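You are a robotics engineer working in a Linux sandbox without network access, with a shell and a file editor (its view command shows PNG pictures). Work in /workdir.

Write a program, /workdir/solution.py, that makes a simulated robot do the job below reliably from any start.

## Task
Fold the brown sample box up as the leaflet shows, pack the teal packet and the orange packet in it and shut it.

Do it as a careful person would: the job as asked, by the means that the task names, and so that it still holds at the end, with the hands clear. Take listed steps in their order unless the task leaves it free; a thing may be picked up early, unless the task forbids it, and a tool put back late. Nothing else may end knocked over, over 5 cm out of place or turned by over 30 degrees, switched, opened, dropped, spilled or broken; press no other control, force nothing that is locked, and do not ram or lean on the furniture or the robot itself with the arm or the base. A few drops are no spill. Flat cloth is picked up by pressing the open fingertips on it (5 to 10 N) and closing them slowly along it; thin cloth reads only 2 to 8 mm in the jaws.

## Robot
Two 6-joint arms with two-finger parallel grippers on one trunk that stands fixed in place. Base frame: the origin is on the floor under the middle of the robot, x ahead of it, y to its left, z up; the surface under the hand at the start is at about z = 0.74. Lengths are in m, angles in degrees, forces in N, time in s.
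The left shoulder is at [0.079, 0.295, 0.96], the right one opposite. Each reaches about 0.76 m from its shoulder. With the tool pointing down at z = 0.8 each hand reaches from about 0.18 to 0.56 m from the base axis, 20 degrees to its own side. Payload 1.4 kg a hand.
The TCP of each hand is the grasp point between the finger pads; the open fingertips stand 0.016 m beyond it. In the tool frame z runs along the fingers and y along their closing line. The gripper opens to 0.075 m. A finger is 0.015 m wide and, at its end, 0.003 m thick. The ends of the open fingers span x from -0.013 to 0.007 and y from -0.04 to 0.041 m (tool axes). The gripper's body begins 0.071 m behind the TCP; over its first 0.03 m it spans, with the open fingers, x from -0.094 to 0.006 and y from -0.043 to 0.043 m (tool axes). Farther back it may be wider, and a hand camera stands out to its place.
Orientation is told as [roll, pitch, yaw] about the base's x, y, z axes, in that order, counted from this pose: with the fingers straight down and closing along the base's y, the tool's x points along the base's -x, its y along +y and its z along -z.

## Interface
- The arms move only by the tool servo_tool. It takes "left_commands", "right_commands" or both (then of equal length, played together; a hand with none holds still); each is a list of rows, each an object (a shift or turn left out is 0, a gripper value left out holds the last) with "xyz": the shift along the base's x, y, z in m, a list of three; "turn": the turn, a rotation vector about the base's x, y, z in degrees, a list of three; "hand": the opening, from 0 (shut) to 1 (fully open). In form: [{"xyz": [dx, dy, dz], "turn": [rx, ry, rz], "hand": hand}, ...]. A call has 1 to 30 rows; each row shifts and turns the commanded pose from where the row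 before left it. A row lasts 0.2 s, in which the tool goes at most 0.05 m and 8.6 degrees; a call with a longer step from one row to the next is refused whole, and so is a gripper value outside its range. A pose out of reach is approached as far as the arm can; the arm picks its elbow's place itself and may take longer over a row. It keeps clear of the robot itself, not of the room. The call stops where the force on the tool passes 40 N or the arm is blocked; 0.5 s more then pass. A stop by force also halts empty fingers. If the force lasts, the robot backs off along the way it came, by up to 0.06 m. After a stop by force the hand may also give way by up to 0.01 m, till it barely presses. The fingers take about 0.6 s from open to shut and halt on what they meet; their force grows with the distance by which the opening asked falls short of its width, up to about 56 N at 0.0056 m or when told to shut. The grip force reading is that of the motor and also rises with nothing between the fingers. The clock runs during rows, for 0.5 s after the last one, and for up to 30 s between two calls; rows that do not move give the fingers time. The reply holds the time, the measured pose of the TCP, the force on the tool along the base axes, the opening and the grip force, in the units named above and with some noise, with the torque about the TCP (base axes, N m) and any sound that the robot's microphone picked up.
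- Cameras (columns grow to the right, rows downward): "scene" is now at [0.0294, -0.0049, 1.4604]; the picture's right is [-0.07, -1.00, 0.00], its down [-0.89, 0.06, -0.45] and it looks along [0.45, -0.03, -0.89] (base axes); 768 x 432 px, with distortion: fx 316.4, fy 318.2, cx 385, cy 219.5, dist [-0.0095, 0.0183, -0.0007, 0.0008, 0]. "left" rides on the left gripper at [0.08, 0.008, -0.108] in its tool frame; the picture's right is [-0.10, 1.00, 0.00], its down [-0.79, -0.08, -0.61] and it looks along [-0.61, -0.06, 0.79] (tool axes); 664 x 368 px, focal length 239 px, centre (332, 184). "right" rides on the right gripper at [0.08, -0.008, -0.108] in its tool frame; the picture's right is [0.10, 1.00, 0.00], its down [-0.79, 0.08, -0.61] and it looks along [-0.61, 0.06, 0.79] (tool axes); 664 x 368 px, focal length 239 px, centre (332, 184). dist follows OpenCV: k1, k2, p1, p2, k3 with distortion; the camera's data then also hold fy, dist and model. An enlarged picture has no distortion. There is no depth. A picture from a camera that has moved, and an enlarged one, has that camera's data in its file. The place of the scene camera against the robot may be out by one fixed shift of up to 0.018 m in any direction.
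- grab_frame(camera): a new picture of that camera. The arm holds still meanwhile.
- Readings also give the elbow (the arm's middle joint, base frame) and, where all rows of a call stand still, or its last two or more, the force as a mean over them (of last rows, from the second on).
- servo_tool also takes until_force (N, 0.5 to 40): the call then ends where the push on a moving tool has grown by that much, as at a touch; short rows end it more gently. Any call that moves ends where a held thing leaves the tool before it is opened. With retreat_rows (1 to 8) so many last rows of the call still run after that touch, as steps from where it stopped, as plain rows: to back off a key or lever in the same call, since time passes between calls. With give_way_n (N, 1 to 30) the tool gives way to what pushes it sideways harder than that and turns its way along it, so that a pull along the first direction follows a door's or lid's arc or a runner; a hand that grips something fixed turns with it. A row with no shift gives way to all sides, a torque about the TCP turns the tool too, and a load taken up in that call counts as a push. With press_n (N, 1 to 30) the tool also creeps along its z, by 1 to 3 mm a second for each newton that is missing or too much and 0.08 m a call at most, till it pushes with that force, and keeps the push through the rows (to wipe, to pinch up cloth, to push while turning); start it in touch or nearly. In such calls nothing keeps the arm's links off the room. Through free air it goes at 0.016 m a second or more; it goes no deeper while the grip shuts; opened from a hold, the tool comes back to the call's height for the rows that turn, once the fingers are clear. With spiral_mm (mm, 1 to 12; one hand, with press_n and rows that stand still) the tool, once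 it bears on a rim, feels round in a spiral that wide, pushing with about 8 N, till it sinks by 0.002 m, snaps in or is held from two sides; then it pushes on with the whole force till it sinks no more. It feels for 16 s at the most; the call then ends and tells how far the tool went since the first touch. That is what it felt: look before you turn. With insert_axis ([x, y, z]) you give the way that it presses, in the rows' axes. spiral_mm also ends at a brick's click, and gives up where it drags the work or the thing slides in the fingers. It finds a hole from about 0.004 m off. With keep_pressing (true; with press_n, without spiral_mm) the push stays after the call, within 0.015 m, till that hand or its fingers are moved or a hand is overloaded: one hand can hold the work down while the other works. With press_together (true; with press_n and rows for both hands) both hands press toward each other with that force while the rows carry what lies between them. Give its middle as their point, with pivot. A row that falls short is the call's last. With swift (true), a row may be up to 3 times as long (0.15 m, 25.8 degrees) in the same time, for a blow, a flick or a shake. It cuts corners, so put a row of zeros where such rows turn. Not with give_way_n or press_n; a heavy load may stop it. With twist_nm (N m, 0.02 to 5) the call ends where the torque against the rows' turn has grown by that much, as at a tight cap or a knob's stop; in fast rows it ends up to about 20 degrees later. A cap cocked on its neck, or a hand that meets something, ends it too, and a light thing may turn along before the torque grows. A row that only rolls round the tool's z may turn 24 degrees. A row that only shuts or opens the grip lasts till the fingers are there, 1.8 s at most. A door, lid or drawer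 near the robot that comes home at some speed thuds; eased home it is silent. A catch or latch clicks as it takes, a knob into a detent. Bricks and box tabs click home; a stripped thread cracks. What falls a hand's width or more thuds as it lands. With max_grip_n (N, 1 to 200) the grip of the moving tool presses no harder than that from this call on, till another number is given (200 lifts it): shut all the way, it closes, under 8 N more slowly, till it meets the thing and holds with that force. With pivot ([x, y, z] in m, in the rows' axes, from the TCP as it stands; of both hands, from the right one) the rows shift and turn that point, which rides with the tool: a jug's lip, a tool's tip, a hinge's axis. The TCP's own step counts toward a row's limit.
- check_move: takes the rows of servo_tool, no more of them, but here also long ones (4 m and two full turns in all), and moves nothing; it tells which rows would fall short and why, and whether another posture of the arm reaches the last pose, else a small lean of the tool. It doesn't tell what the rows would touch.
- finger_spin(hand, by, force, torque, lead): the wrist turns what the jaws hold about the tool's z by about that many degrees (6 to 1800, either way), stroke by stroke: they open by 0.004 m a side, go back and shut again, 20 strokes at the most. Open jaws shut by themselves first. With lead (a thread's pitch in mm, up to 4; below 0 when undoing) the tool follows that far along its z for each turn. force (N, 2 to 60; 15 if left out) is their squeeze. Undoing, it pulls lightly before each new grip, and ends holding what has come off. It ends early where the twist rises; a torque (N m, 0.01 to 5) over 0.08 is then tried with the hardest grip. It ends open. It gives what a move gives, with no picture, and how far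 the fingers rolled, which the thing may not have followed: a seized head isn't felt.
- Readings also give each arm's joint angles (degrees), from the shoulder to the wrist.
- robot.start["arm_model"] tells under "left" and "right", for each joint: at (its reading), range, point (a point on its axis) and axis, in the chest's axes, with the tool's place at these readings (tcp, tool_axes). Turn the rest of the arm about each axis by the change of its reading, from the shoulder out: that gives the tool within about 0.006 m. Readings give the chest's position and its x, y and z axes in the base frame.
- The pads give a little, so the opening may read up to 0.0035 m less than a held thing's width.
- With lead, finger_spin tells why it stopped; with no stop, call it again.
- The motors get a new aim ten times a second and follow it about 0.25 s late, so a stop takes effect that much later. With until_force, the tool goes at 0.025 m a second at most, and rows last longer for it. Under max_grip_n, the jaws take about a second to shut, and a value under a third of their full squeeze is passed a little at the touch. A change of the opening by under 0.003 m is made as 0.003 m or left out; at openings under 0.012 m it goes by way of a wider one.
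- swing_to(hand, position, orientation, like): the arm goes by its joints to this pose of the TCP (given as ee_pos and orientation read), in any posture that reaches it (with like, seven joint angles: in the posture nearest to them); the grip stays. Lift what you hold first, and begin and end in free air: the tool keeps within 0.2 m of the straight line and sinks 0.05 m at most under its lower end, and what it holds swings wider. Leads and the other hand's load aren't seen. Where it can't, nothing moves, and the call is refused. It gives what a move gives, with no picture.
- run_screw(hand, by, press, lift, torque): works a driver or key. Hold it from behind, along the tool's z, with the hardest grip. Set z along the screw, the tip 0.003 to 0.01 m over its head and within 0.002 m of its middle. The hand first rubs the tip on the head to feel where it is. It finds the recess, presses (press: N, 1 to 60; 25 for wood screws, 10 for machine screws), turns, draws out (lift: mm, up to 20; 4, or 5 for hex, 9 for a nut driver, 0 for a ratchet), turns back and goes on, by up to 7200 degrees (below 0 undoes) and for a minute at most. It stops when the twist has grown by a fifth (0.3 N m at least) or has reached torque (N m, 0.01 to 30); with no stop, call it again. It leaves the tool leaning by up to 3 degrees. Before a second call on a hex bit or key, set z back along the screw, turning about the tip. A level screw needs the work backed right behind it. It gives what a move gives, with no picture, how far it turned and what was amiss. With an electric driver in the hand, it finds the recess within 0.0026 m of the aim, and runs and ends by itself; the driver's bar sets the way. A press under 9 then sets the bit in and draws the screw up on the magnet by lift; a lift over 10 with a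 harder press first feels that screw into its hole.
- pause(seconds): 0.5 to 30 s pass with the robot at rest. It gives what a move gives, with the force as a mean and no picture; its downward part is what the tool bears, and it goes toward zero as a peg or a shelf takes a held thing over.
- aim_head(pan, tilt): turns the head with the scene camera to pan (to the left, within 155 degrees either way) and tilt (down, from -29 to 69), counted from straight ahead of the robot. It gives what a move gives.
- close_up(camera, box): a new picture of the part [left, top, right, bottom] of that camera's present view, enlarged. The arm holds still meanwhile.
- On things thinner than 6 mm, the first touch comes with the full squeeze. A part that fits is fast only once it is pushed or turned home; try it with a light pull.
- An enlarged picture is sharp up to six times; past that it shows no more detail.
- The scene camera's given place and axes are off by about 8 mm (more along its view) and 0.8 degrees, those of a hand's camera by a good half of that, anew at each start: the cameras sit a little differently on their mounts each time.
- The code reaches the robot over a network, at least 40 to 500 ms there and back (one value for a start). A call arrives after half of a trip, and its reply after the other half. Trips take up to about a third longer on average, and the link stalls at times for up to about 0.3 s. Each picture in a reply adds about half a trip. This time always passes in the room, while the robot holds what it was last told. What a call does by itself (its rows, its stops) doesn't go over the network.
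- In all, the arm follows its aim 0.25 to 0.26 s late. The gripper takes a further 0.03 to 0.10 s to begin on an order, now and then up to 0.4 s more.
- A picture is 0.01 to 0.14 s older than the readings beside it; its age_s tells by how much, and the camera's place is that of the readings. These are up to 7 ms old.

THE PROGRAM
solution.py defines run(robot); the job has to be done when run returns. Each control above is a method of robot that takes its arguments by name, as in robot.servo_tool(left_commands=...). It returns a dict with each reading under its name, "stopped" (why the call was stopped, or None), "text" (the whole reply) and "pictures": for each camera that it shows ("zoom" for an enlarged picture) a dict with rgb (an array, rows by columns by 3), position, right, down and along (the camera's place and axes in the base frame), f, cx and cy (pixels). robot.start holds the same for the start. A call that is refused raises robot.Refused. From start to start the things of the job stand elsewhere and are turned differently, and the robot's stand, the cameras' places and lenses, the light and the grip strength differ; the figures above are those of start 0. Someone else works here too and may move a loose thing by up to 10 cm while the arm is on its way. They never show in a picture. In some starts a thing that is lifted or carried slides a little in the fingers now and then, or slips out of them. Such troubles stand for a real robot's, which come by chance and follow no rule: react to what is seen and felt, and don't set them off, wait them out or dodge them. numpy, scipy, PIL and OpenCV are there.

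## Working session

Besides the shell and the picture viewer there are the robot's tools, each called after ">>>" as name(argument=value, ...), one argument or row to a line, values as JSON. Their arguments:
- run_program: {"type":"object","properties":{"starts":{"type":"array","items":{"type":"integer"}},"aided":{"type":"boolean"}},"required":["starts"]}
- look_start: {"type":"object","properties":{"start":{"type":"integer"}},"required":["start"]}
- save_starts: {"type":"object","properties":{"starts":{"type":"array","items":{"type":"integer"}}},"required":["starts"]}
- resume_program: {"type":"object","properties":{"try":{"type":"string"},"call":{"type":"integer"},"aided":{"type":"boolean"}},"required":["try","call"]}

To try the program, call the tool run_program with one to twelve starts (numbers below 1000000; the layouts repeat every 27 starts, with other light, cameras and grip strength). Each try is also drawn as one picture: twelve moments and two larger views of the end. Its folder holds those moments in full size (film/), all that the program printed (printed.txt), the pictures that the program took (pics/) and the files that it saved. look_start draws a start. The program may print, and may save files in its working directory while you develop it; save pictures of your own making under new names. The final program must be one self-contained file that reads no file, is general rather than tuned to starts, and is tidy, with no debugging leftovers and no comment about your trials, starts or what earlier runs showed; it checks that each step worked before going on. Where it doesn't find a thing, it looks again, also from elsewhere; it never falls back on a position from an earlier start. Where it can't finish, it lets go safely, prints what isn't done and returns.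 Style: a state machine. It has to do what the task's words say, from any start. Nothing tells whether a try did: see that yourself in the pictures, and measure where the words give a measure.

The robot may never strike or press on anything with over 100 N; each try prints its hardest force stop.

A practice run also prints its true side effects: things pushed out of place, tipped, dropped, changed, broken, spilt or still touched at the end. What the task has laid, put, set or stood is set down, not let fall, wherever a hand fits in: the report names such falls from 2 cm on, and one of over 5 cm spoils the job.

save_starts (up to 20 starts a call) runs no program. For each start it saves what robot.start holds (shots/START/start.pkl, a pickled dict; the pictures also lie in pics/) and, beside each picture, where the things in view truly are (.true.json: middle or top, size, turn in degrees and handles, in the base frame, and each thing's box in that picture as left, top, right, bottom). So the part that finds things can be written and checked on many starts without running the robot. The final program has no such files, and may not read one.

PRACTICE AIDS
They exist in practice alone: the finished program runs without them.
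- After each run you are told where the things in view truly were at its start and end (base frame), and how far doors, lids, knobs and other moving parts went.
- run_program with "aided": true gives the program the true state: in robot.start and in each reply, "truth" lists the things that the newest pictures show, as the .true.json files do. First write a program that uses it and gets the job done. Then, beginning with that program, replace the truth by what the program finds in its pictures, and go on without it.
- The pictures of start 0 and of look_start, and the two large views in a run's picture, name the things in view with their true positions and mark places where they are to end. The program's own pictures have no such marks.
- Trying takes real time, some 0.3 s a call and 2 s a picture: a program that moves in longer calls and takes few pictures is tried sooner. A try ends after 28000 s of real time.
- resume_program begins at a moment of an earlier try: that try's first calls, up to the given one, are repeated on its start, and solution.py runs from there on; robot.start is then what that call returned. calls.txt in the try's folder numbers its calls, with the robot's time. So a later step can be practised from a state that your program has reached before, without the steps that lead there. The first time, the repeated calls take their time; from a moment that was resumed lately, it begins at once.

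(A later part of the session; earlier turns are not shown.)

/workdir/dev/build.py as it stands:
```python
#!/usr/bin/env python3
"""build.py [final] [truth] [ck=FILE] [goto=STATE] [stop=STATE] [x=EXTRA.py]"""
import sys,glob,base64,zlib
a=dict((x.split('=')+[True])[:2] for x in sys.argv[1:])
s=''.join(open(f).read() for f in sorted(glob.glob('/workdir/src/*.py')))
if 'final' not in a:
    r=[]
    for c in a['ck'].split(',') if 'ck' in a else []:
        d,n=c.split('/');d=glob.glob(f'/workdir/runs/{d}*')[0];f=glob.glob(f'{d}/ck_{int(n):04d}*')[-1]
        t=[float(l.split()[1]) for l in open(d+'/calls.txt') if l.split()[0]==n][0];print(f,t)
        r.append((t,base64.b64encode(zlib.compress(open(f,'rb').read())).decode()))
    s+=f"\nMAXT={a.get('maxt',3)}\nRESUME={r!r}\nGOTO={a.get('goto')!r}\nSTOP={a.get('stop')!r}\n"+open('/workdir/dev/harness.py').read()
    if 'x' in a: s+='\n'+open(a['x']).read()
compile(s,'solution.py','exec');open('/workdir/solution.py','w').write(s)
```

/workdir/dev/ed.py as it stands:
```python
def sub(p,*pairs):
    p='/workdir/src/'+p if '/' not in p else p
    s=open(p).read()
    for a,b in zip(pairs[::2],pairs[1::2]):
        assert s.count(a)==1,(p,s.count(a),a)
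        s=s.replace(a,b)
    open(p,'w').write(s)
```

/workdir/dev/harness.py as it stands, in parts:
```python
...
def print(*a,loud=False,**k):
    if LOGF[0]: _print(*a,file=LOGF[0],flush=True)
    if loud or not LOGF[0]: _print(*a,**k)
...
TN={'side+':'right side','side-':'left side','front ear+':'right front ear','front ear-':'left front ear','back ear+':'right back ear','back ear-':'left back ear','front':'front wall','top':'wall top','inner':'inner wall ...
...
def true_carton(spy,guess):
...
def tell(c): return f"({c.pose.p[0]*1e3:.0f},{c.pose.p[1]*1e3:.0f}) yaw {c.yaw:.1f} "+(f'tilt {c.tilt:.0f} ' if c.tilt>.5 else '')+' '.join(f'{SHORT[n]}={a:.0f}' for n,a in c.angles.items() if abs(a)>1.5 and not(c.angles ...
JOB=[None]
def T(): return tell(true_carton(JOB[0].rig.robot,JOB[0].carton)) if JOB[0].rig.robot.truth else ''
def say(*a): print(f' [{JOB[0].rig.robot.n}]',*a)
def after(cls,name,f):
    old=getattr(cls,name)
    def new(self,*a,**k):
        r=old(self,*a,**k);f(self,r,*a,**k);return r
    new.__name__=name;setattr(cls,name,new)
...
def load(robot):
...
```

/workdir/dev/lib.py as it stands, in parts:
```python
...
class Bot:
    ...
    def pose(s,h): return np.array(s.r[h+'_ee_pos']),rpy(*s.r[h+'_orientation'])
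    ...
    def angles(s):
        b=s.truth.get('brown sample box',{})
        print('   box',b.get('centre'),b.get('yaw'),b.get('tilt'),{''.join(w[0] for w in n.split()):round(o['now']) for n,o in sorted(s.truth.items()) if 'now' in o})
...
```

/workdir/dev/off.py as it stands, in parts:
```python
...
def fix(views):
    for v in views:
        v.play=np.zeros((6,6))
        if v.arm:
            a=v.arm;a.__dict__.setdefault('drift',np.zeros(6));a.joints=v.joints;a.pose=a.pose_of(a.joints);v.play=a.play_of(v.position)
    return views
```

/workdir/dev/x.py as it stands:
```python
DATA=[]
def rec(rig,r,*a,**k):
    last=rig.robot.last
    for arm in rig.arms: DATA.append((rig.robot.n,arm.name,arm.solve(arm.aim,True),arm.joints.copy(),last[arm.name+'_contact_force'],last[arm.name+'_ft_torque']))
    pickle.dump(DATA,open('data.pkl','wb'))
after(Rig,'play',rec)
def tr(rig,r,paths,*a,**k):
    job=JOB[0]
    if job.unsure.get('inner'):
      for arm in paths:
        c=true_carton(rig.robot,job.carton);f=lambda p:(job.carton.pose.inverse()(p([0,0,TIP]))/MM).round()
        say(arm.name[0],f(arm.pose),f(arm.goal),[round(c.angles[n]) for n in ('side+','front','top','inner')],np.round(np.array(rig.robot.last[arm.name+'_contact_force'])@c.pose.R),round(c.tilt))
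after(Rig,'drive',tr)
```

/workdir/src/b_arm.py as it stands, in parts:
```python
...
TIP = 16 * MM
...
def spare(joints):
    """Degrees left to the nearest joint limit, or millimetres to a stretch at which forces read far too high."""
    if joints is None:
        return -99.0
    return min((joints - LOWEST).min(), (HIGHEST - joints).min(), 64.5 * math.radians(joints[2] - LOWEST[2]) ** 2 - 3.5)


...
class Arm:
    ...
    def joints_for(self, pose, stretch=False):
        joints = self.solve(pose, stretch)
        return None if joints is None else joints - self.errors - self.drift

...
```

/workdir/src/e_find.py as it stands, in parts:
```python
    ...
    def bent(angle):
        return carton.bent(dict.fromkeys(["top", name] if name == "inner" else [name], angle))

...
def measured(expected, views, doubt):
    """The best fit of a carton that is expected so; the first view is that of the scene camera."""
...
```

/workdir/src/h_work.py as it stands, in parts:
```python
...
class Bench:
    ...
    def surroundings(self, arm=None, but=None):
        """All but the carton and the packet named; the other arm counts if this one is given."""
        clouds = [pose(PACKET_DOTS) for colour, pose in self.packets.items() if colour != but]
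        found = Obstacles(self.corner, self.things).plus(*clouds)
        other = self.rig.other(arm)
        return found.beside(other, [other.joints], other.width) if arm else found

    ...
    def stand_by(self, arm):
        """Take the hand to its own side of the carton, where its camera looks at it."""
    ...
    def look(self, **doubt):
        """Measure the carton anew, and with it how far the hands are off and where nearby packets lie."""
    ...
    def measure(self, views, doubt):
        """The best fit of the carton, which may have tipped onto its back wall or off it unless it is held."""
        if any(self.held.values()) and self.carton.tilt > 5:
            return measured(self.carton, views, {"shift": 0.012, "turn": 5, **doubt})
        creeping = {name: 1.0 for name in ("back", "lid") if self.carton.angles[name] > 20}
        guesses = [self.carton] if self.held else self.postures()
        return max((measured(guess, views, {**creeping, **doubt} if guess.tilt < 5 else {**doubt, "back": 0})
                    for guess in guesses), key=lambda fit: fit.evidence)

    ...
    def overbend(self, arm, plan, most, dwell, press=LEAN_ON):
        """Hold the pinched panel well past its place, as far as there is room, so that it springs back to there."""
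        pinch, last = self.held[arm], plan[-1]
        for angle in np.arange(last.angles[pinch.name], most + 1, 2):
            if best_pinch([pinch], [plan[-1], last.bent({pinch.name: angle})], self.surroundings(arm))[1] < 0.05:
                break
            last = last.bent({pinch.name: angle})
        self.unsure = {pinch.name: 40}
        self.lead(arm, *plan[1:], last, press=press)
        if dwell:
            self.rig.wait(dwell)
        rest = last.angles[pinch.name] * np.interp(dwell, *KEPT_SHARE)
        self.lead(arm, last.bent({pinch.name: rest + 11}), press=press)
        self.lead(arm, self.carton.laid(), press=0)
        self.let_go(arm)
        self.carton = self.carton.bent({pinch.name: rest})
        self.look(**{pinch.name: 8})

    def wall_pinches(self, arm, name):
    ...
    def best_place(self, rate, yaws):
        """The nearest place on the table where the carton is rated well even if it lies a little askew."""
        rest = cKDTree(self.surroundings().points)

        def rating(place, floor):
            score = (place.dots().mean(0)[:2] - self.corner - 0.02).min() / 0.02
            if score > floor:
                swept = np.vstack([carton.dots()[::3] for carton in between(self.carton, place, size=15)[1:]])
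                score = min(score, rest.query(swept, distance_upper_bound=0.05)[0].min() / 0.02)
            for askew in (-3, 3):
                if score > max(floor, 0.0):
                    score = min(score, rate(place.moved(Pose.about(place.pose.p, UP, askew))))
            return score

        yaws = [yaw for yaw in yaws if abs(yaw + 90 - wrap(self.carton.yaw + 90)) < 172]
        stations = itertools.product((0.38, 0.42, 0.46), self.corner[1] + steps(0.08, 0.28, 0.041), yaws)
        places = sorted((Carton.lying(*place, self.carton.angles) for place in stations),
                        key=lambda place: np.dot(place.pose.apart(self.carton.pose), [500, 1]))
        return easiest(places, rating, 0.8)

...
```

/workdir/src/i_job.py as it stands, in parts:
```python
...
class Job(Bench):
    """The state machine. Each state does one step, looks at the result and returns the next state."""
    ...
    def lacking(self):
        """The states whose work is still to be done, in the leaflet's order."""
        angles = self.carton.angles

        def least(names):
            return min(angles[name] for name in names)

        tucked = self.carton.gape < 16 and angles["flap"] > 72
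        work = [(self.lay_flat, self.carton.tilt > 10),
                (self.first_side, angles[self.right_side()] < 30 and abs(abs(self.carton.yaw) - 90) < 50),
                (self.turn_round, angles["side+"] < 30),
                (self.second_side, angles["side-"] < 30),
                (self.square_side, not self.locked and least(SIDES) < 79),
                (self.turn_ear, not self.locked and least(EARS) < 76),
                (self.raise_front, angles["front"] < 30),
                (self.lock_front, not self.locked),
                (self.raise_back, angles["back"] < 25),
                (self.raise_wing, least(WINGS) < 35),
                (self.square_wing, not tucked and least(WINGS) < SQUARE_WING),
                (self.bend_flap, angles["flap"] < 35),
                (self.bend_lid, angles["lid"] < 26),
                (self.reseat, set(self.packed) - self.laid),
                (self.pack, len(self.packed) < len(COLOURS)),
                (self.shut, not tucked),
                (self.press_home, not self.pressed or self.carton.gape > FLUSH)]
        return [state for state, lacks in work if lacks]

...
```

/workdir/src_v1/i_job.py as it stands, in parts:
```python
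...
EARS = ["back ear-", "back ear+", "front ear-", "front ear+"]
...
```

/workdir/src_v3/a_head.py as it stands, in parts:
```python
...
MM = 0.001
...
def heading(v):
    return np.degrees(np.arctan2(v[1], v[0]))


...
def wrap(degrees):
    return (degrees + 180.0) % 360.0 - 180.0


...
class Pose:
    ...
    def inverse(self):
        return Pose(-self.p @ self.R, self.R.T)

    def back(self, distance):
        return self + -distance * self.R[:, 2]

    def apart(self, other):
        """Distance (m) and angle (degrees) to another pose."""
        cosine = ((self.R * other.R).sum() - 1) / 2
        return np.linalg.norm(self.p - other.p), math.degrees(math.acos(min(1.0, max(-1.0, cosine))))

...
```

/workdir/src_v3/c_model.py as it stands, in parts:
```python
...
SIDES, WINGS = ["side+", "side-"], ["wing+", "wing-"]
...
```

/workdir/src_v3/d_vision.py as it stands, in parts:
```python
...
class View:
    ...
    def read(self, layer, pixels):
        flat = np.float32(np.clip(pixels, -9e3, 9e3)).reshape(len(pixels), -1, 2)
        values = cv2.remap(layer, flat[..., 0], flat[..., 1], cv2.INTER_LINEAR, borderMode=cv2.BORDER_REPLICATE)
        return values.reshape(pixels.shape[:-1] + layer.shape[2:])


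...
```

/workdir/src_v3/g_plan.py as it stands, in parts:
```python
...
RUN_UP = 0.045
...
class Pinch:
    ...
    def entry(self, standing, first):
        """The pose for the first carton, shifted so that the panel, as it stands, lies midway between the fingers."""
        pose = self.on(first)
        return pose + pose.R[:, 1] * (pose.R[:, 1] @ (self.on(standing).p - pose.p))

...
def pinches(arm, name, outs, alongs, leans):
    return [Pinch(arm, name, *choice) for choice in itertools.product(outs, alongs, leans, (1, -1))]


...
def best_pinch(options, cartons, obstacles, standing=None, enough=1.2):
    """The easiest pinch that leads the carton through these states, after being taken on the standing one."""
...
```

```bash
cd /workdir; cat > /tmp/e4.py <<'E'
exec(open('/workdir/dev/ed.py').read())
sub('h_work.py','abs(yaw + 90 - wrap(self.carton.yaw + 90)) < 172','abs(yaw + 140 - wrap(self.carton.yaw + 140)) < 172')
E
python3 /tmp/e4.py; cat > /tmp/k4.py <<'E'
exec(open('/workdir/dev/off.py').read())
job=pickle.load(open('/tmp/dry_21.pkl','rb'));a=job.right
print(a.joints.round(),spare(a.joints),tell(job.carton))
opts=pinches(a,'side+',[23,28,33],[0],sorted(range(-60,61,10),key=abs))
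c=job.carton
p,s=best_pinch(opts,[c,c.bent({'side+':139})],job.surroundings(),c);print(p and p.choice,s)
for p in opts:
    q=a.joints_for(p.entry(c,c).back(RUN_UP),True)
    if np.abs(q-a.joints).max()<25: print(p.choice,q.round(),a.joints_for(p.entry(c,c),True).round())
E
python3 /tmp/k4.py; export OMP_NUM_THREADS=1 OPENBLAS_NUM_THREADS=1 STOP=turn_ear; python3 dev/dry.py 4 23 26 4 23 26 21 21 21
```

```text
[ -6.  29. 166. -65.  34.  43.] 9.333024183082728 (414,-97) yaw -109.1 s+=38 s-=86
(23, 0, -30, 1) 0.32972504080635096
(23, 0, -30, 1) [ -6.  30. 166. -66.  33.  44.] [  0.  40. 158. -71.  28.  49.]
(28, 0, -30, 1) [ -7.  28. 167. -64.  34.  43.] [ -0.  39. 159. -70.  29.  48.]
(33, 0, -30, 1) [ -8.  26. 167. -62.  35.  43.] [ -1.  37. 159. -69.  30.  47.]
4 [ 0.21 -0.28]  s1: s1:R turn_round: sq:>(38,-8,150)RR turn_round:>(44,-14,175)R>(41,-21,-100)R s1:R sq:R | 3s carries 3
23 [ 0.16 -0.23]  s1: s1:R turn_round: sq:>(38,-7,150)RR turn_round:>(44,-9,175)R>(41,-16,-100)RR s1:R sq:R | 3s carries 3
26 [ 0.21 -0.18]  s1:R turn_round: sq:R turn_round:>(44,-4,175)R>(41,-11,-100)L s1:R sq:R | 3s carries 2
4 [ 0.21 -0.28]  s1: s1:R turn_round: sq:>(38,-8,150)RR turn_round:>(44,-14,175)R>(41,-21,-100)R s1:R sq:R | 3s carries 3
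23 [ 0.16 -0.23]  s1: s1:R turn_round: sq:>(38,-7,150)RR turn_round:>(44,-9,175)R>(41,-16,-100)R s1:R sq:R | 3s carries 3
26 [ 0.21 -0.18]  s1:R turn_round: sq:R turn_round:>(44,-4,175)R>(41,-11,-100)L s1:R sq:R | 3s carries 2
21 [ 0.26 -0.18]  s1: s1:R s2:RL sq:L sq:>(42,-10,-105)RR | 5s carries 1
21 [ 0.26 -0.18]  s1: s1:R s2:RL sq:L sq:>(42,-10,-105)RR | 7s carries 1
21 [ 0.26 -0.18]  s1: s1:R s2:RL sq:L sq:>(42,-10,-105)RR | 5s carries 1
```

```bash
cd /workdir; cat > dev/t3.py <<'E'
exec(open('/workdir/dev/off.py').read())
part=int(sys.argv[1])
fs=sorted(glob.glob('/workdir/runs/076_start*/obs_*'))[part::5]
for f in fs:
    views,exp,a,k,t,fresh=pickle.load(open(f,'rb'));fix(views);doubt=a[0]
    if k['locked'] or exp.angles['front']>70 or exp.angles['side+']<20 or exp.tilt>5 or t.pose.apart(exp.pose)[1]>15 or not all(TN[n] in fresh for n in SIDES): continue
    row=[]
    for c in (0,1.5):
        fit=measured(exp,views,{**{n:c for n in SIDES if exp.angles[n]>20},**doubt});row.append(([round(fit.carton.angles[n]-t.angles[n]) for n in SIDES],round(fit.match,2),((fit.carton.pose.p-t.pose.p)[:2]*1e3).round(1).tolist()))
    print(f[-20:-13],f[-8:-4],row,flush=True)
E
export OMP_NUM_THREADS=1 OPENBLAS_NUM_THREADS=1; (timeout 400 python3 dev/t3.py 0 > /tmp/t0.txt 2>&1 &); timeout 400 python3 dev/t3.py 2 > /tmp/t1.txt 2>&1; sleep 10; cat /tmp/t0.txt /tmp/t1.txt | sort | cut -c1-110 | awk 'NR%2==0' | head -70
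```

```text
start16 0163 [([-1, 1], np.float64(0.41), [4.5, 5.3]), ([0, 0], np.float64(0.41), [4.5, 4.9])]
start16 0207 [([0, -1], np.float64(0.44), [4.3, 5.4]), ([0, -1], np.float64(0.44), [4.3, 5.4])]
start16 0272 [([4, 3], np.float64(0.43), [4.7, 5.4]), ([7, 0], np.float64(0.43), [4.3, 4.9])]
start16 0321 [([4, 3], np.float64(0.51), [4.8, 5.2]), ([0, 1], np.float64(0.54), [4.7, 5.3])]
start16 0376 [([4, 3], np.float64(0.57), [4.6, 5.3]), ([1, 1], np.float64(0.6), [4.4, 5.4])]
start17 0103 [([1, -1], np.float64(0.47), [8.6, 1.3]), ([1, -1], np.float64(0.47), [8.6, 1.3])]
start17 0168 [([1, 2], np.float64(0.45), [8.7, 1.9]), ([1, 0], np.float64(0.45), [8.5, 1.4])]
start17 0225 [([4, 0], np.float64(0.48), [8.4, 0.7]), ([1, -1], np.float64(0.5), [8.6, 1.2])]
start17 0271 [([4, 3], np.float64(0.46), [9.2, 1.6]), ([4, 0], np.float64(0.47), [8.8, 1.0])]
start17 0329 [([4, 3], np.float64(0.47), [9.2, 1.1]), ([2, 0], np.float64(0.49), [8.9, 1.1])]
start17 0373 [([4, 3], np.float64(0.53), [9.4, 1.7]), ([0, 0], np.float64(0.57), [9.3, 1.6])]
start18 0141 [([0, 1], np.float64(0.47), [5.2, -17.1]), ([0, 0], np.float64(0.47), [5.2, -17.3])]
start18 0186 [([2, 1], np.float64(0.5), [5.6, -19.6]), ([2, 2], np.float64(0.5), [5.6, -19.4])]
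start18 0243 [([1, 4], np.float64(0.52), [7.0, -17.6]), ([1, 0], np.float64(0.53), [6.6, -18.2])]
start18 0291 [([2, 4], np.float64(0.5), [7.0, -17.5]), ([2, 0], np.float64(0.51), [6.6, -18.1])]
start18 0349 [([4, 3], np.float64(0.48), [5.6, -14.9]), ([3, 1], np.float64(0.48), [5.3, -14.9])]
start19 0127 [([-5, -1], np.float64(0.45), [4.7, 10.2]), ([-1, -1], np.float64(0.46), [4.6, 9.8])]
start19 0170 [([0, 0], np.float64(0.47), [4.1, 10.3]), ([1, -2], np.float64(0.47), [4.1, 10.0])]
start19 0224 [([0, 0], np.float64(0.54), [4.3, 9.6]), ([0, 0], np.float64(0.54), [4.3, 9.5])]
start19 0277 [([4, 4], np.float64(0.49), [4.8, 11.5]), ([4, 0], np.float64(0.5), [4.4, 10.9])]
start19 0320 [([3, 4], np.float64(0.5), [4.7, 11.0]), ([0, 1], np.float64(0.53), [4.6, 11.0])]
start19 0381 [([3, 4], np.float64(0.56), [5.4, 10.7]), ([1, 1], np.float64(0.59), [5.2, 10.7])]
start21 0085 [([0, 0], np.float64(0.49), [1.4, 0.1]), ([0, 0], np.float64(0.49), [1.4, 0.1])]
start21 0146 [([0, 15], np.float64(0.49), [1.6, 0.1]), ([0, 14], np.float64(0.48), [1.6, 0.1])]
start21 0201 [([1, 16], np.float64(0.37), [1.8, 0.7]), ([0, 3], np.float64(0.49), [1.7, 1.0])]
start21 0245 [([5, 16], np.float64(0.39), [0.9, -2.6]), ([2, 16], np.float64(0.4), [1.4, -0.7])]
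start21 0297 [([0, 3], np.float64(0.44), [1.5, -0.1]), ([1, 3], np.float64(0.45), [1.5, -0.1])]
start21 0356 [([5, 3], np.float64(0.44), [2.6, -0.8]), ([3, 3], np.float64(0.44), [2.6, -0.8])]
start21 0400 [([0, 4], np.float64(0.57), [2.5, 0.6]), ([0, 0], np.float64(0.58), [2.2, 0.5])]
start22 0135 [([-8, 1], np.float64(0.42), [3.1, 1.5]), ([-2, 0], np.float64(0.43), [2.9, 0.8])]
start22 0185 [([-4, 9], np.float64(0.36), [3.2, 1.6]), ([-2, 6], np.float64(0.38), [3.1, 0.9])]
start22 0232 [([4, 9], np.float64(0.4), [2.8, 0.3]), ([1, 8], np.float64(0.41), [2.8, 0.4])]
start22 0289 [([4, 5], np.float64(0.49), [3.6, 1.5]), ([1, 2], np.float64(0.5), [3.2, 1.4])]
start22 0332 [([1, 4], np.float64(0.53), [3.1, 0.8]), ([1, 2], np.float64(0.54), [3.1, 0.8])]
start22 0383 [([4, 5], np.float64(0.54), [3.2, 1.2]), ([2, 1], np.float64(0.58), [2.9, 1.0])]
start22 0497 [([1, 0], np.float64(0.54), [3.4, 1.0]), ([1, 0], np.float64(0.54), [3.4, 1.0])]
start22 0776 [([2, 1], np.float64(0.52), [4.1, 0.8]), ([3, 1], np.float64(0.52), [4.1, 0.8])]
start24 0149 [([-1, 0], np.float64(0.45), [3.7, 9.9]), ([-1, 0], np.float64(0.45), [3.8, 9.8])]
start24 0196 [([0, 0], np.float64(0.54), [3.5, 10.1]), ([0, -1], np.float64(0.54), [3.5, 10.0])]
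start24 0246 [([3, 0], np.float64(0.54), [4.0, 8.9]), ([0, -1], np.float64(0.54), [4.0, 9.4])]
start24 0299 [([3, 3], np.float64(0.48), [3.3, 9.0]), ([2, 2], np.float64(0.48), [3.3, 9.1])]
start24 0359 [([3, 3], np.float64(0.45), [4.3, 10.2]), ([1, 1], np.float64(0.45), [4.3, 10.4])]
start24 0404 [([1, 3], np.float64(0.64), [2.8, 6.7]), ([1, 3], np.float64(0.64), [2.8, 6.7])]
start25 0085 [([-1, 0], np.float64(0.44), [0.5, 8.9]), ([-1, 0], np.float64(0.44), [0.5, 8.9])]
start25 0153 [([1, 3], np.float64(0.48), [0.4, 8.8]), ([1, 2], np.float64(0.48), [0.4, 8.8])]
start25 0205 [([0, 3], np.float64(0.48), [1.1, 9.8]), ([0, 1], np.float64(0.49), [1.0, 9.1])]
start25 0257 [([1, 4], np.float64(0.49), [1.5, 9.1]), ([1, 1], np.float64(0.5), [1.5, 8.7])]
start25 0307 [([4, 4], np.float64(0.43), [1.8, 10.2]), ([4, 1], np.float64(0.44), [1.4, 9.9])]
start25 0354 [([1, 4], np.float64(0.51), [1.4, 10.8]), ([2, 2], np.float64(0.52), [1.4, 10.9])]
start54 0083 [([-1, 0], np.float64(0.43), [-11.1, -5.3]), ([-1, 0], np.float64(0.43), [-11.1, -5.3])]
start54 0153 [([0, 0], np.float64(0.43), [-11.2, -5.4]), ([1, 0], np.float64(0.43), [-11.3, -5.6])]
start54 0197 [([0, 1], np.float64(0.51), [-11.1, -5.1]), ([1, 0], np.float64(0.51), [-11.1, -5.2])]
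start54 0248 [([4, 1], np.float64(0.4), [-11.1, -4.9]), ([5, -1], np.float64(0.41), [-11.4, -5.3])]
start54 0293 [([4, 4], np.float64(0.43), [-11.3, -5.0]), ([1, 1], np.float64(0.45), [-11.4, -5.2])]
start54 0350 [([4, 3], np.float64(0.44), [-10.7, -5.8]), ([2, 0], np.float64(0.45), [-10.8, -5.9])]
start54 0391 [([3, 4], np.float64(0.47), [-11.0, -5.1]), ([3, 0], np.float64(0.49), [-11.3, -5.4])]
start54 0669 [([1, 1], np.float64(0.51), [-10.9, -5.4]), ([1, 1], np.float64(0.51), [-10.9, -5.4])]
start62 0134 [([-1, 1], np.float64(0.51), [-4.9, -2.5]), ([-1, 0], np.float64(0.51), [-4.9, -2.5])]
start62 0179 [([0, 0], np.float64(0.51), [-5.2, -2.4]), ([-1, 0], np.float64(0.51), [-5.2, -2.2])]
start62 0244 [([3, 1], np.float64(0.53), [-5.1, -2.1]), ([4, 0], np.float64(0.53), [-5.2, -2.3])]
start62 0285 [([3, 4], np.float64(0.46), [-5.1, -1.4]), ([1, 1], np.float64(0.47), [-5.1, -1.6])]
start62 0344 [([3, 3], np.float64(0.52), [-4.7, -3.0]), ([1, 1], np.float64(0.54), [-4.9, -3.0])]
start62 0391 [([3, 4], np.float64(0.59), [-4.7, -2.6]), ([3, 1], np.float64(0.61), [-5.0, -2.9])]
start66 0096 [([-1, -1], np.float64(0.42), [1.8, 5.6]), ([-1, -1], np.float64(0.42), [1.8, 5.6])]
start66 0162 [([-4, 5], np.float64(0.49), [2.2, 8.1]), ([-1, 1], np.float64(0.5), [1.4, 6.3])]
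start66 0228 [([3, 5], np.float64(0.41), [3.1, 6.6]), ([3, 1], np.float64(0.43), [2.4, 5.6])]
start66 0284 [([0, 0], np.float64(0.49), [0.8, 6.1]), ([0, 0], np.float64(0.49), [0.8, 6.1])]
start66 0333 [([0, 1], np.float64(0.55), [0.9, 6.6]), ([0, 1], np.float64(0.55), [0.9, 6.6])]
start66 0549 [([1, 1], np.float64(0.61), [2.4, 5.9]), ([1, 1], np.float64(0.62), [2.4, 5.9])]
start66 0747 [([1, 0], np.float64(0.55), [1.0, 4.6]), ([1, 0], np.float64(0.55), [1.0, 4.6])]
```

```bash
cd /workdir; cat > /tmp/e5.py <<'E'
exec(open('/workdir/dev/ed.py').read())
sub('h_work.py','''creeping = {name: 1.0 for name in ("back", "lid") if self.carton.angles[name] > 20}''','''creeping = {name: 1.2 for name in (("back", "lid") if self.locked else SIDES) if self.carton.angles[name] > 20}''',
'''        self.carton = self.carton.bent({pinch.name: rest})
        self.look(''','''        self.carton = self.carton.bent({pinch.name: rest})
        self.stand_by(arm)
        self.look(''')
sub('i_job.py','(self.square_side, not self.locked and least(SIDES) < 79)','(self.square_side, least(SIDES) < 79 and max(angles[name] for name in EARS) < 30)')
E
python3 /tmp/e5.py; python3 dev/build.py maxt=0 ck=076_start22/383 stop=raise_back x=dev/x.py
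```

```text
/workdir/runs/076_start22/ck_0383_lock_front.pkl 849.8
```

>>> resume_program(
  try="076_start22",
  call=383,
  aided=true,
)

```text
start 22: the program ran to its end; ended at 1010 s after 92 calls; force stops 0; side effects: none; picture: runs/081_start22/film.png
truly, at the start (base frame, m): brown sample box middle [0.385, -0.028, 0.741], turned -98.0 degrees; teal packet middle [0.303, 0.211, 0.749], turned 120.0 degrees; brown sample box inside top [0.386, -0.028, 0.743], turned -98.0 degrees; orange packet middle [0.445, 0.185, 0.749], turned 98.0 degrees; blue shorts middle [0.494, 0.58, 0.773], its own corners (two of the hem, then the upper outer ends) [[0.449, 0.591, 0.741], [0.457, 0.462, 0.741], [0.562, 0.462, 0.746], [0.587, 0.611, 0.742]], the middle of its top edge [0.514, 0.505, 0.741], 18% lying open; spool of white cord middle [0.45, 0.31, 0.763], turned 180.0 degrees; brown sample box right side middle [0.372, -0.123, 0.741], turned to -0.0 degrees (shut 90.0, open 0.0); brown sample box right back ear middle [0.457, -0.134, 0.741], turned to 0.0 degrees (shut 90.0, open 0.0); brown sample box right front ear middle [0.286, -0.111, 0.741], turned to -0.0 degrees (shut 90.0, open 0.0); brown sample box right lid wing middle [0.541, -0.134, 0.741], turned to 0.0 degrees (shut 90.0, open 0.0)
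truly, at the end (base frame, m): brown sample box middle [0.469, -0.094, 0.742], turned -134.0 degrees; teal packet middle [0.303, 0.211, 0.749], turned 120.0 degrees; brown sample box inside top [0.47, -0.095, 0.743], turned -134.0 degrees; orange packet middle [0.445, 0.185, 0.749], turned 98.0 degrees; brown sample box wall top middle [0.427, -0.054, 0.79], turned to 82.1 degrees (shut 90.0, open 0.0); brown sample box inner wall middle [0.43, -0.056, 0.767], turned to 97.0 degrees (shut 90.0, open 0.0); brown sample box front wall middle [0.424, -0.051, 0.766], turned to 89.5 degrees (shut 90.0, open 0.0); brown sample box left side middle [0.519, -0.043, 0.766], turned to 88.8 degrees (shut 90.0, open 0.0); brown sample box right side middle [0.419, -0.146, 0.766], turned to 88.8 degrees (shut 90.0, open 0.0); brown sample box left back ear middle [0.543, -0.104, 0.766], turned to 85.8 degrees (shut 90.0, open 0.0); brown sample box right back ear middle [0.48, -0.168, 0.766], turned to 88.7 degrees (shut 90.0, open 0.0); brown sample box back wall middle [0.53, -0.154, 0.742], turned to -0.0 degrees (shut 90.0, open 0.0); brown sample box lid middle [0.588, -0.21, 0.742], turned to 0.1 degrees (shut 90.0, open 0.0); brown sample box left lid wing middle [0.649, -0.151, 0.742], turned to 0.1 degrees (shut 90.0, open 0.0); brown sample box right lid wing middle [0.531, -0.273, 0.742], turned to 1.3 degrees (shut 90.0, open 0.0); brown sample box lid flap middle [0.643, -0.263, 0.742], turned to 0.3 degrees (shut 90.0, open 0.0)
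truly, parts that move: brown sample box right side turns from 90 (shut) to 0 (open) degrees: -0 at the start, -0 to 91.7 on the way, 88.8 at the end; brown sample box right back ear turns from 90 (shut) to 0 (open) degrees: 0 at the start, 0 to 88.8 on the way, 88.7 at the end; brown sample box right front ear turns from 90 (shut) to 0 (open) degrees: -0 at the start, -0 to 107.3 on the way, 89.6 at the end; brown sample box right lid wing turns from 90 (shut) to 0 (open) degrees: 0 at the start, 0 to 1.3 on the way, 1.3 at the end; brown sample box back wall turns from 90 (shut) to 0 (open) degrees: -0 at the start, -0.4 to 3.3 on the way, -0 at the end; brown sample box front wall turns from 90 (shut) to 0 (open) degrees: 49.4 at the start, 49.2 to 91.7 on the way, 89.5 at the end; brown sample box left back ear turns from 90 (shut) to 0 (open) degrees: 85.9 at the start, 85.8 to 85.9 on the way, 85.8 at the end; brown sample box wall top turns from 90 (shut) to 0 (open) degrees: 1 at the start, 1 to 98.3 on the way, 82.1 at the end
TRUE [89.5, 82.1, 97.0, -0.0, 0.1, 0.3] [[-102.0, -333.0, 7.0], [-182.0, -213.0, 7.0]]
END 475 real=199 lock_front | (473,-94) yaw -133.9 be+=90 be-=90 gape 180.0
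```

```bash
cd /workdir; cat $(ls -d runs/* | tail -1)/log.txt | cut -c1-200
```

```text
 [383] carry to [ 0.46  -0.099] -135
 [383] pinch right side+ (23, 0, 0, 1)
 [389] look m=0.50/403 moved 0,0 err 3.0 1.0 0.3 be+=93/89 fe-=96/92 r[-1,,2,,0]
 [402] look m=0.45/412 moved 5,0 err 3.2 1.1 0.3 be+=93/89 fe-=96/92 r[,1,-2,,0]
 [408] look m=0.45/502 moved 0,0 err 3.3 1.2 0.3 be+=93/89 fe-=96/92 l[,2,-1,-1] r[0,0,1]
 [418] l [ -23. -186.   70.] [ -22. -184.   70.] [85, 49, 1, 0] [ 0. -1.  0.] 0
 [419] l [ -21. -179.   32.] [ -21. -181.   31.] [85, 49, 1, 0] [0. 2. 2.] 0
 [420] l [ -22. -189.   26.] [ -22. -186.   28.] [85, 49, 1, 0] [-0.  6. -3.] 0
 [421] l [ -22. -185.   31.] [ -21. -180.   33.] [85, 49, 1, 0] [ 1. -8.  1.] 0
 [422] l [ -22. -170.   48.] [ -22. -166.   49.] [85, 49, 1, 0] [ 1. -7. -0.] 0
 [423] l [ -22. -157.   58.] [ -22. -151.   61.] [85, 52, 1, 0] [  0. -11.   1.] 0
 [424] l [ -23. -136.   70.] [ -22. -128.   71.] [85, 64, 1, 1] [ 0. -4.  0.] 0
 [425] l [ -23. -111.   72.] [ -21. -104.   71.] [85, 78, 3, 3] [ 0. -8.  1.] 0
 [426] l [-23. -88.  73.] [-19. -81.  73.] [85, 90, 4, 4] [ 0. -9. -1.] 0
 [427] l [-22. -81.  72.] [-19. -72.  70.] [85, 91, 8, 6] [  0. -19.   0.] 0
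 [428] l [-22. -80.  72.] [-19. -64.  66.] [85, 91, 9, 7] [ -0. -12.   1.] 0
 [429] l [-22. -77.  72.] [-18. -56.  60.] [85, 91, 13, 9] [-0. -5.  5.] 0
 [430] l [-22. -76.  70.] [-18. -53.  54.] [85, 91, 14, 9] [  1. -15.   5.] 0
 [431] l [-22. -67.  64.] [-18. -47.  46.] [84, 92, 41, 11] [-0. -9.  6.] 0
 [431] insist [0. 3. 1.] lead 28 (465,-94) yaw -134.6 s+=84 fe+=107 be+=89 s-=84 fe-=105 be-=86 f=92 t=41 i=11
 [433] l [-25. -62.  58.] [-22. -54.  50.] [85, 92, 60, 8] [-0.  8.  3.] 0
 [434] l [-24. -61.  54.] [-22. -54.  40.] [85, 92, 65, 10] [-0.  0.  6.] 0
 [435] l [-24. -61.  53.] [-22. -50.  23.] [85, 92, 66, 12] [  2. -15.   9.] 0
 [436] l [-25. -60.  51.] [-22. -50.  11.] [85, 92, 67, 16] [ 0.  3. 15.] 0
 [437] l [-24. -61.  50.] [-22. -50.  -1.] [85, 91, 69, 17] [  0. -16.  17.] 0
 [438] l [-24. -60.  49.] [-22. -50.  -7.] [86, 91, 71, 17] [ 0. -5. 19.] 0
 [439] l [-24. -60.  47.] [-22. -50. -18.] [87, 91, 74, 17] [  1. -14.  21.] 0
 [439] insist [ -2. -10.  20.] lead 45 (465,-94) yaw -134.6 s+=87 fe+=107 be+=89 s-=87 fe-=104 be-=86 f=91 t=74 i=17
 [441] l [-25. -46.  47.] [-22. -47.  22.] [91, 91, 82, 11] [  1. -18.   3.] 0
 [442] l [-25. -42.  34.] [-22. -47.  10.] [91, 91, 98, 19] [-0. -3.  7.] 0
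 [443] l [-25. -42.  20.] [-22. -47.  -2.] [91, 91, 98, 40] [ 1. -5.  7.] 0
 [443] insist [-3.  4. -2.] lead 24 (466,-94) yaw -134.6 s+=91 fe+=93 be+=89 s-=91 fe-=93 be-=86 f=91 t=98 i=40
 [445] l [-25. -47.  13.] [-22. -49.  14.] [91, 90, 98, 58] [ 1. -0. -2.] 0
 [445] insist [-3.  1. -1.] lead 0 (466,-94) yaw -134.5 s+=91 fe+=91 be+=89 s-=91 fe-=91 be-=86 f=90 t=98 i=58
 [446] l [-25. -47.  13.] [-22. -49.  14.] [91, 90, 98, 58] [-1.  7. -1.] 0
 [450] squeezed 0.0095 0.0086 54.0 [89.9, 71.9, 108.3]
   !! 451 servo_tool ['stopped in row 1 (left hand): the held thing left the tool; the comman']
 [452] l [-24. -53.  14.] [-22. -49.   6.] [88, 90, 73, 107] [-1.  2.  4.] 1
 [454] squeezed 0.0 0.0086 33.4 [90.3, 73.5, 106.7]
 [455] r [10. 91. 40.] [11. 95. 40.] [88, 90, 74, 107] [-1. -1. -4.] 0
 [457] r [ 58. -58.  56.] [ 55. -58.  63.] [88, 90, 74, 107] [ 4. -3.  6.] 0
 [460] look m=0.55/291 moved 9,1 err 3.9 0.4 0.1 be-=90/86 t=82/74 i=98/107 l[0,1,2] r[0,1,0]
 [461] r [ 57. -58.  57.] [ 55. -58.  63.] [88, 90, 74, 107] [ 5. -3.  2.] 0
 [465] r [ 45. -55.  50.] [ 55. -58.  37.] [88, 90, 74, 107] [ 2. -0.  6.] 0
 [466] r [ 46. -56.  48.] [ 96. -68.  -1.] [88, 90, 74, 107] [1. 1. 8.] 0
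   !! 467 servo_tool ['heard: click, click']
 [468] squeezed 0.013 0.0127 0.0 [89.5, 82.1, 97.0]
 [469] r [ 44. -56.  52.] [ 47. -57.  47.] [89, 90, 82, 97] [-0.  1. -4.] 0
 [470] r [ 74. -54.  86.] [ 77. -56.  82.] [89, 90, 82, 97] [-3.  0. -3.] 0
 [472] l [-32. -60.  60.] [-31. -58.  61.] [89, 90, 82, 97] [ 0.  4. -2.] 0
 [475] look m=0.55/421 moved 0,0 err 3.6 0.5 0.3 be-=90/86 l[,0,-3,-4] r[0,1,0]
=== 475 t=1009 real=199 raise_back (469,-94) yaw -134.2 be+=89 be-=86
TRUE [89.5, 82.1, 97.0, -0.0, 0.1, 0.3] [[-102.0, -333.0, 7.0], [-182.0, -213.0, 7.0]]
END 475 real=199 lock_front | (473,-94) yaw -133.9 be+=90 be-=90 gape 180.0
```

```bash
cd /workdir; cat > dev/x.py <<'E'
F0=[None]
def tr(rig,r,*a,**k):
    job=JOB[0]
    if STATE[0]=='shut' and rig.robot.truth and len(job.held)==2:
        c=true_carton(rig.robot,job.carton)
        if F0[0] is None: F0[0]=c.pose
        f=lambda p:(job.carton.pose.inverse()(p([0,0,TIP]))/MM).round().astype(int)
        say('S',(F0[0].inverse()(c.pose.p)/MM).round().astype(int),round(wrap(c.yaw-heading(F0[0].R[:,0]))),'tilt',round(c.tilt),[round(c.angles[n]) for n in ('back','lid','flap','wing+','wing-')],*[f'{arm.name[0]}{f(arm.pose)}{f(arm.pose)-f(arm.goal)}' for arm in job.held])
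    if STATE[0]=='lock_front' and rig.robot.truth and job.unsure.get('inner') and len(a)>1 and a[1]==0.3:
        arm=list(a[0])[0];c=true_carton(rig.robot,job.carton);f=lambda p:(job.carton.pose.inverse()(p([0,0,TIP]))/MM).round().astype(int)
        if c.angles['front']>80 or c.angles['top']>15: say('L',arm.name[0],f(arm.pose),f(arm.goal),[round(c.angles[n]) for n in ('side+','front ear+','front','top','inner')],np.round(np.array(rig.robot.last[arm.name+'_contact_force'])@c.pose.R).astype(int),round(c.tilt))
after(Rig,'drive',tr)
STATE=[None]
_step=Job.step
def step_(s,state): STATE[0]=state.__name__;F0[0]=None;return _step(s,state)
Job.step=step_
after(Rig,'bear_down',lambda s,r,arm,f:say('bear',f,s.robot.last[arm.name+'_contact_force'],(JOB[0].carton.pose.inverse()(arm.pose([0,0,TIP]))/MM).round(),T()))
E
python3 dev/build.py maxt=6 x=dev/x.py
```

```text
(no output)
```

>>> run_program(
  starts=[6,9,10,12,13,15,20,23,31,49,81,93],
  aided=true,
)

```text
start 6: the program ran to its end; ended at 2215 s after 1180 calls; force stops 0; side effects: none; picture: runs/082_start6/film.png
truly, at the start (base frame, m): brown sample box middle [0.412, -0.032, 0.741], turned -70.0 degrees; teal packet middle [0.331, 0.267, 0.749], turned -104.0 degrees; brown sample box inside top [0.414, -0.031, 0.743], turned -70.0 degrees; orange packet middle [0.592, 0.178, 0.749], turned -112.0 degrees; brown sample box left front ear middle [0.298, 0.029, 0.741], turned to -0.0 degrees (shut 90.0, open 0.0); brown sample box left side middle [0.38, 0.058, 0.741], turned to -0.0 degrees (shut 90.0, open 0.0); brown sample box left back ear middle [0.46, 0.086, 0.741], turned to 0.0 degrees (shut 90.0, open 0.0); brown sample box front wall middle [0.331, -0.061, 0.741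], turned to -0.0 degrees (shut 90.0, open 0.0); brown sample box wall top middle [0.305, -0.07, 0.741], turned to -0.0 degrees (shut 90.0, open 0.0); brown sample box inner wall middle [0.28, -0.079, 0.741], turned to -0.0 degrees (shut 90.0, open 0.0); spool of white cord middle [0.5, 0.31, 0.763], turned 180.0 degrees; brown sample box left lid wing middle [0.543, 0.104, 0.741], turned to 0.0 degrees (shut 90.0, open 0.0); brown sample box back wall middle [0.493, -0.003, 0.741], turned to -0.0 degrees (shut 90.0, open 0.0); brown sample box right front ear middle [0.362, -0.151, 0.741], turned to -0.0 degrees (shut 90.0, open 0.0); brown sample box lid middle [0.569, 0.024, 0.741], turned to -0.0 degrees (shut 90.0, open 0.0); brown sample box right side middle [0.444, -0.122, 0.741], turned to -0.0 degrees (shut 90.0, open 0.0)
truly, at the end (base frame, m): brown sample box middle [0.357, 0.081, 0.741], turned -156.0 degrees; blue shorts middle [0.544, 0.58, 0.773], its own corners (two of the hem, then the upper outer ends) [[0.499, 0.591, 0.741], [0.507, 0.462, 0.741], [0.612, 0.462, 0.746], [0.637, 0.611, 0.742]], the middle of its top edge [0.564, 0.505, 0.741], 18% lying open; spool of white cord middle [0.5, 0.31, 0.763], turned 180.0 degrees; brown sample box wall top middle [0.333, 0.135, 0.79], turned to 81.1 degrees (shut 90.0, open 0.0); brown sample box front wall middle [0.332, 0.138, 0.766], turned to 89.5 degrees (shut 90.0, open 0.0); brown sample box inner wall middle [0.334, 0.131, 0.767], turned to 98.0 degrees (shut 90.0, open 0.0); brown sample box lid flap middle [0.336, 0.127, 0.771], turned to 87.5 degrees (shut 90.0, open 0.0); brown sample box right front ear middle [0.294, 0.118, 0.766], turned to 89.6 degrees (shut 90.0, open 0.0)
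truly, parts that move: brown sample box left front ear turns from 90 (shut) to 0 (open) degrees: -0 at the start, -14.3 to 151.4 on the way, 89.6 at the end; brown sample box left side turns from 90 (shut) to 0 (open) degrees: -0 at the start, -0 to 143.2 on the way, 89.1 at the end; brown sample box left back ear turns from 90 (shut) to 0 (open) degrees: 0 at the start, -14.5 to 148.5 on the way, 89.6 at the end; brown sample box front wall turns from 90 (shut) to 0 (open) degrees: -0 at the start, -0 to 92.1 on the way, 89.5 at the end; brown sample box wall top turns from 90 (shut) to 0 (open) degrees: -0 at the start, -0 to 97.8 on the way, 81.1 at the end; brown sample box inner wall turns from 90 (shut) to 0 (open) degrees: -0 at the start, -5.7 to 110.4 on the way, 98 at the end; brown sample box left lid wing turns from 90 (shut) to 0 (open) degrees: 0 at the start, 0 to 172 on the way, 102.3 at the end; brown sample box back wall turns from 90 (shut) to 0 (open) degrees: -0 at the start, -6.4 to 90.5 on the way, 87.4 at the end
TROUBLE [450] lock_front: the inner wall did not fold down ['pinch_walls']
TROUBLE [509] lock_front: the inner wall did not fold down ['pinch_walls']
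TROUBLE [574] lock_front: the inner wall did not fold down ['pinch_walls']
TRUE [89.5, 81.1, 98.0, 87.4, 92.1, 87.5] [[45.0, 2.0, 11.0], [-13.0, -1.0, 11.0]]
END 1180 real=2714 survey calibrate first_sidex2 second_side square_sidex2 turn_earx4 raise_front lock_front recover lock_front recover lock_front recover lock_front raise_back raise_wingx2 square_wing lay_flat bend_flap bend_lid pack draw_near pack draw_near packx2 shut press_home finish | (373,80) yaw -156.4 b=89 l=90 fl=90 w+=103 w-=106 gape 0.8

start 9: the program ran to its end; ended at 1948 s after 977 calls; force stops 0; side effects: none; picture: runs/082_start9/film.png
truly, at the start (base frame, m): brown sample box middle [0.372, -0.024, 0.741], turned -61.0 degrees; teal packet middle [0.271, 0.181, 0.749], turned -42.0 degrees; brown sample box inside top [0.373, -0.023, 0.743], turned -61.0 degrees; orange packet middle [0.385, 0.163, 0.749], turned 124.0 degrees; spool of white cord middle [0.45, 0.26, 0.763], turned 180.0 degrees; brown sample box left back ear middle [0.399, 0.101, 0.741], turned to 0.0 degrees (shut 90.0, open 0.0); brown sample box left side middle [0.325, 0.059, 0.741], turned to -0.0 degrees (shut 90.0, open 0.0); brown sample box left lid wing middle [0.478, 0.132, 0.741], turned to 0.0 degrees (shut 90.0, open 0.0); brown sample box left front ear middle [0.249, 0.016, 0.741], turned to -0.0 degrees (shut 90.0, open 0.0); brown sample box back wall middle [0.447, 0.018, 0.741], turned to -0.0 degrees (shut 90.0, open 0.0); brown sample box lid middle [0.517, 0.057, 0.741], turned to -0.0 degrees (shut 90.0, open 0.0); brown sample box lid flap middle [0.583, 0.094, 0.741], turned to 0.0 degrees (shut 90.0, open 0.0); brown sample box right front ear middle [0.342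, -0.15, 0.741], turned to -0.0 degrees (shut 90.0, open 0.0); brown sample box front wall middle [0.297, -0.066, 0.741], turned to -0.0 degrees (shut 90.0, open 0.0); brown sample box wall top middle [0.273, -0.08, 0.741], turned to -0.0 degrees (shut 90.0, open 0.0); brown sample box inner wall middle [0.249, -0.093, 0.741], turned to 0.0 degrees (shut 90.0, open 0.0)
truly, at the end (base frame, m): brown sample box middle [0.398, 0.054, 0.741], turned 164.0 degrees; blue shorts middle [0.494, 0.53, 0.773], its own corners (two of the hem, then the upper outer ends) [[0.448, 0.541, 0.741], [0.457, 0.412, 0.741], [0.562, 0.412, 0.746], [0.587, 0.561, 0.742]], the middle of its top edge [0.514, 0.455, 0.741], 18% lying open; spool of white cord middle [0.45, 0.26, 0.763], turned 180.0 degrees
truly, parts that move: brown sample box left back ear turns from 90 (shut) to 0 (open) degrees: 0 at the start, -16.1 to 146.4 on the way, 89.5 at the end; brown sample box left side turns from 90 (shut) to 0 (open) degrees: -0 at the start, -0 to 143.6 on the way, 89.2 at the end; brown sample box left lid wing turns from 90 (shut) to 0 (open) degrees: 0 at the start, 0 to 172 on the way, 99.8 at the end; brown sample box left front ear turns from 90 (shut) to 0 (open) degrees: -0 at the start, -14.9 to 148.2 on the way, 89.6 at the end; brown sample box back wall turns from 90 (shut) to 0 (open) degrees: -0 at the start, -3.4 to 90.5 on the way, 87.4 at the end; brown sample box lid turns from 90 (shut) to 0 (open) degrees: -0 at the start, -0.4 to 92.4 on the way, 92.3 at the end; brown sample box lid flap turns from 90 (shut) to 0 (open) degrees: 0 at the start, 0 to 128.3 on the way, 87.3 at the end; brown sample box right front ear turns from 90 (shut) to 0 (open) degrees: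 -0 at the start, -14 to 150.8 on the way, 89.6 at the end
TRUE [89.5, 81.7, 97.4, 87.4, 92.3, 87.3] [[29.0, 12.0, 11.0], [-32.0, 14.0, 11.0]]
END 977 real=2404 survey calibrate first_sidex4 second_side square_sidex2 turn_earx4 raise_front lock_front raise_back raise_wingx2 square_wing lay_flat bend_flap bend_lid packx2 shut press_home finish | (398,57) yaw 164.4 b=87 l=91 fl=90 w+=103 w-=103 gape 2.2

start 10: the program ran to its end; ended at 2198 s after 1050 calls; force stops 0; side effects: none; picture: runs/082_start10/film.png
truly, at the start (base frame, m): brown sample box middle [0.393, -0.089, 0.741], turned -123.0 degrees; teal packet middle [0.322, 0.123, 0.749], turned 130.0 degrees; brown sample box inside top [0.394, -0.089, 0.743], turned -123.0 degrees; orange packet middle [0.487, 0.155, 0.749], turned 6.0 degrees; brown sample box right front ear middle [0.267, -0.121, 0.741], turned to -0.0 degrees (shut 90.0, open 0.0); brown sample box right side middle [0.341, -0.169, 0.741], turned to -0.0 degrees (shut 90.0, open 0.0); brown sample box front wall middle [0.321, -0.042, 0.741], turned to -0.0 degrees (shut 90.0, open 0.0); brown sample box wall top middle [0.298, -0.027, 0.741], turned to -0.0 degrees (shut 90.0, open 0.0); brown sample box inner wall middle [0.275, -0.012, 0.741], turned to 0.0 degrees (shut 90.0, open 0.0); brown sample box right back ear middle [0.412, -0.215, 0.741], turned to 0.0 degrees (shut 90.0, open 0.0); brown sample box back wall middle [0.465, -0.135, 0.741], turned to -0.0 degrees (shut 90.0, open 0.0); brown sample box left front ear middle [0.372, 0.039, 0.741], turned to -0.0 degrees (shut 90.0, open 0.0); brown sample box left side middle [0.445, -0.008, 0.741], turned to -0.0 degrees (shut 90.0, open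 0.0); brown sample box left back ear middle [0.516, -0.055, 0.741], turned to 0.0 degrees (shut 90.0, open 0.0); brown sample box right lid wing middle [0.488, -0.252, 0.741], turned to 0.0 degrees (shut 90.0, open 0.0); brown sample box lid middle [0.532, -0.179, 0.741], turned to -0.0 degrees (shut 90.0, open 0.0)
truly, at the end (base frame, m): brown sample box middle [0.433, 0.029, 0.741], turned -148.0 degrees; orange packet middle [0.46, 0.037, 0.752], turned 30.0 degrees; blue shorts middle [0.494, 0.53, 0.773], its own corners (two of the hem, then the upper outer ends) [[0.448, 0.541, 0.741], [0.457, 0.412, 0.741], [0.562, 0.412, 0.746], [0.587, 0.561, 0.742]], the middle of its top edge [0.514, 0.455, 0.741], 18% lying open; spool of white cord middle [0.45, 0.26, 0.763], turned 180.0 degrees
truly, parts that move: brown sample box right front ear turns from 90 (shut) to 0 (open) degrees: -0 at the start, -11.7 to 151.8 on the way, 89.6 at the end; brown sample box right side turns from 90 (shut) to 0 (open) degrees: -0 at the start, -0 to 142 on the way, 91.5 at the end; brown sample box front wall turns from 90 (shut) to 0 (open) degrees: -0 at the start, -0 to 93.3 on the way, 89.5 at the end; brown sample box wall top turns from 90 (shut) to 0 (open) degrees: -0 at the start, -0 to 98.4 on the way, 79.8 at the end; brown sample box inner wall turns from 90 (shut) to 0 (open) degrees: 0 at the start, -6.6 to 107.9 on the way, 99.2 at the end; brown sample box right back ear turns from 90 (shut) to 0 (open) degrees: 0 at the start, -12 to 151.6 on the way, 89.5 at the end; brown sample box back wall turns from 90 (shut) to 0 (open) degrees: -0 at the start, -2.8 to 90.5 on the way, 87.4 at the end; brown sample box left front ear turns from 90 (shut) to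 0 (open) degrees: -0 at the start, -7.2 to 156.4 on the way, 89.6 at the end
TROUBLE [417] lock_front: the inner wall did not fold down ['pinch_walls']
TROUBLE [500] lock_front: the inner wall did not fold down ['pinch_walls']
TRUE [89.5, 79.8, 99.2, 87.4, 92.3, 87.3] [[36.0, 1.0, 11.0], [-20.0, 3.0, 11.0]]
END 1050 real=2705 survey calibrate first_sidex3 second_side square_sidex2 turn_earx4 raise_front lock_front recover lock_front recover lock_front raise_back raise_wingx2 square_wing lay_flat bend_flap bend_lid packx2 shut press_home finish | (441,29) yaw -147.9 b=90 l=89 fl=90 w+=100 w-=102 gape 0.3

start 12: the program ran to its end; ended at 2093 s after 1127 calls; force stops 0; side effects: none; picture: runs/082_start12/film.png
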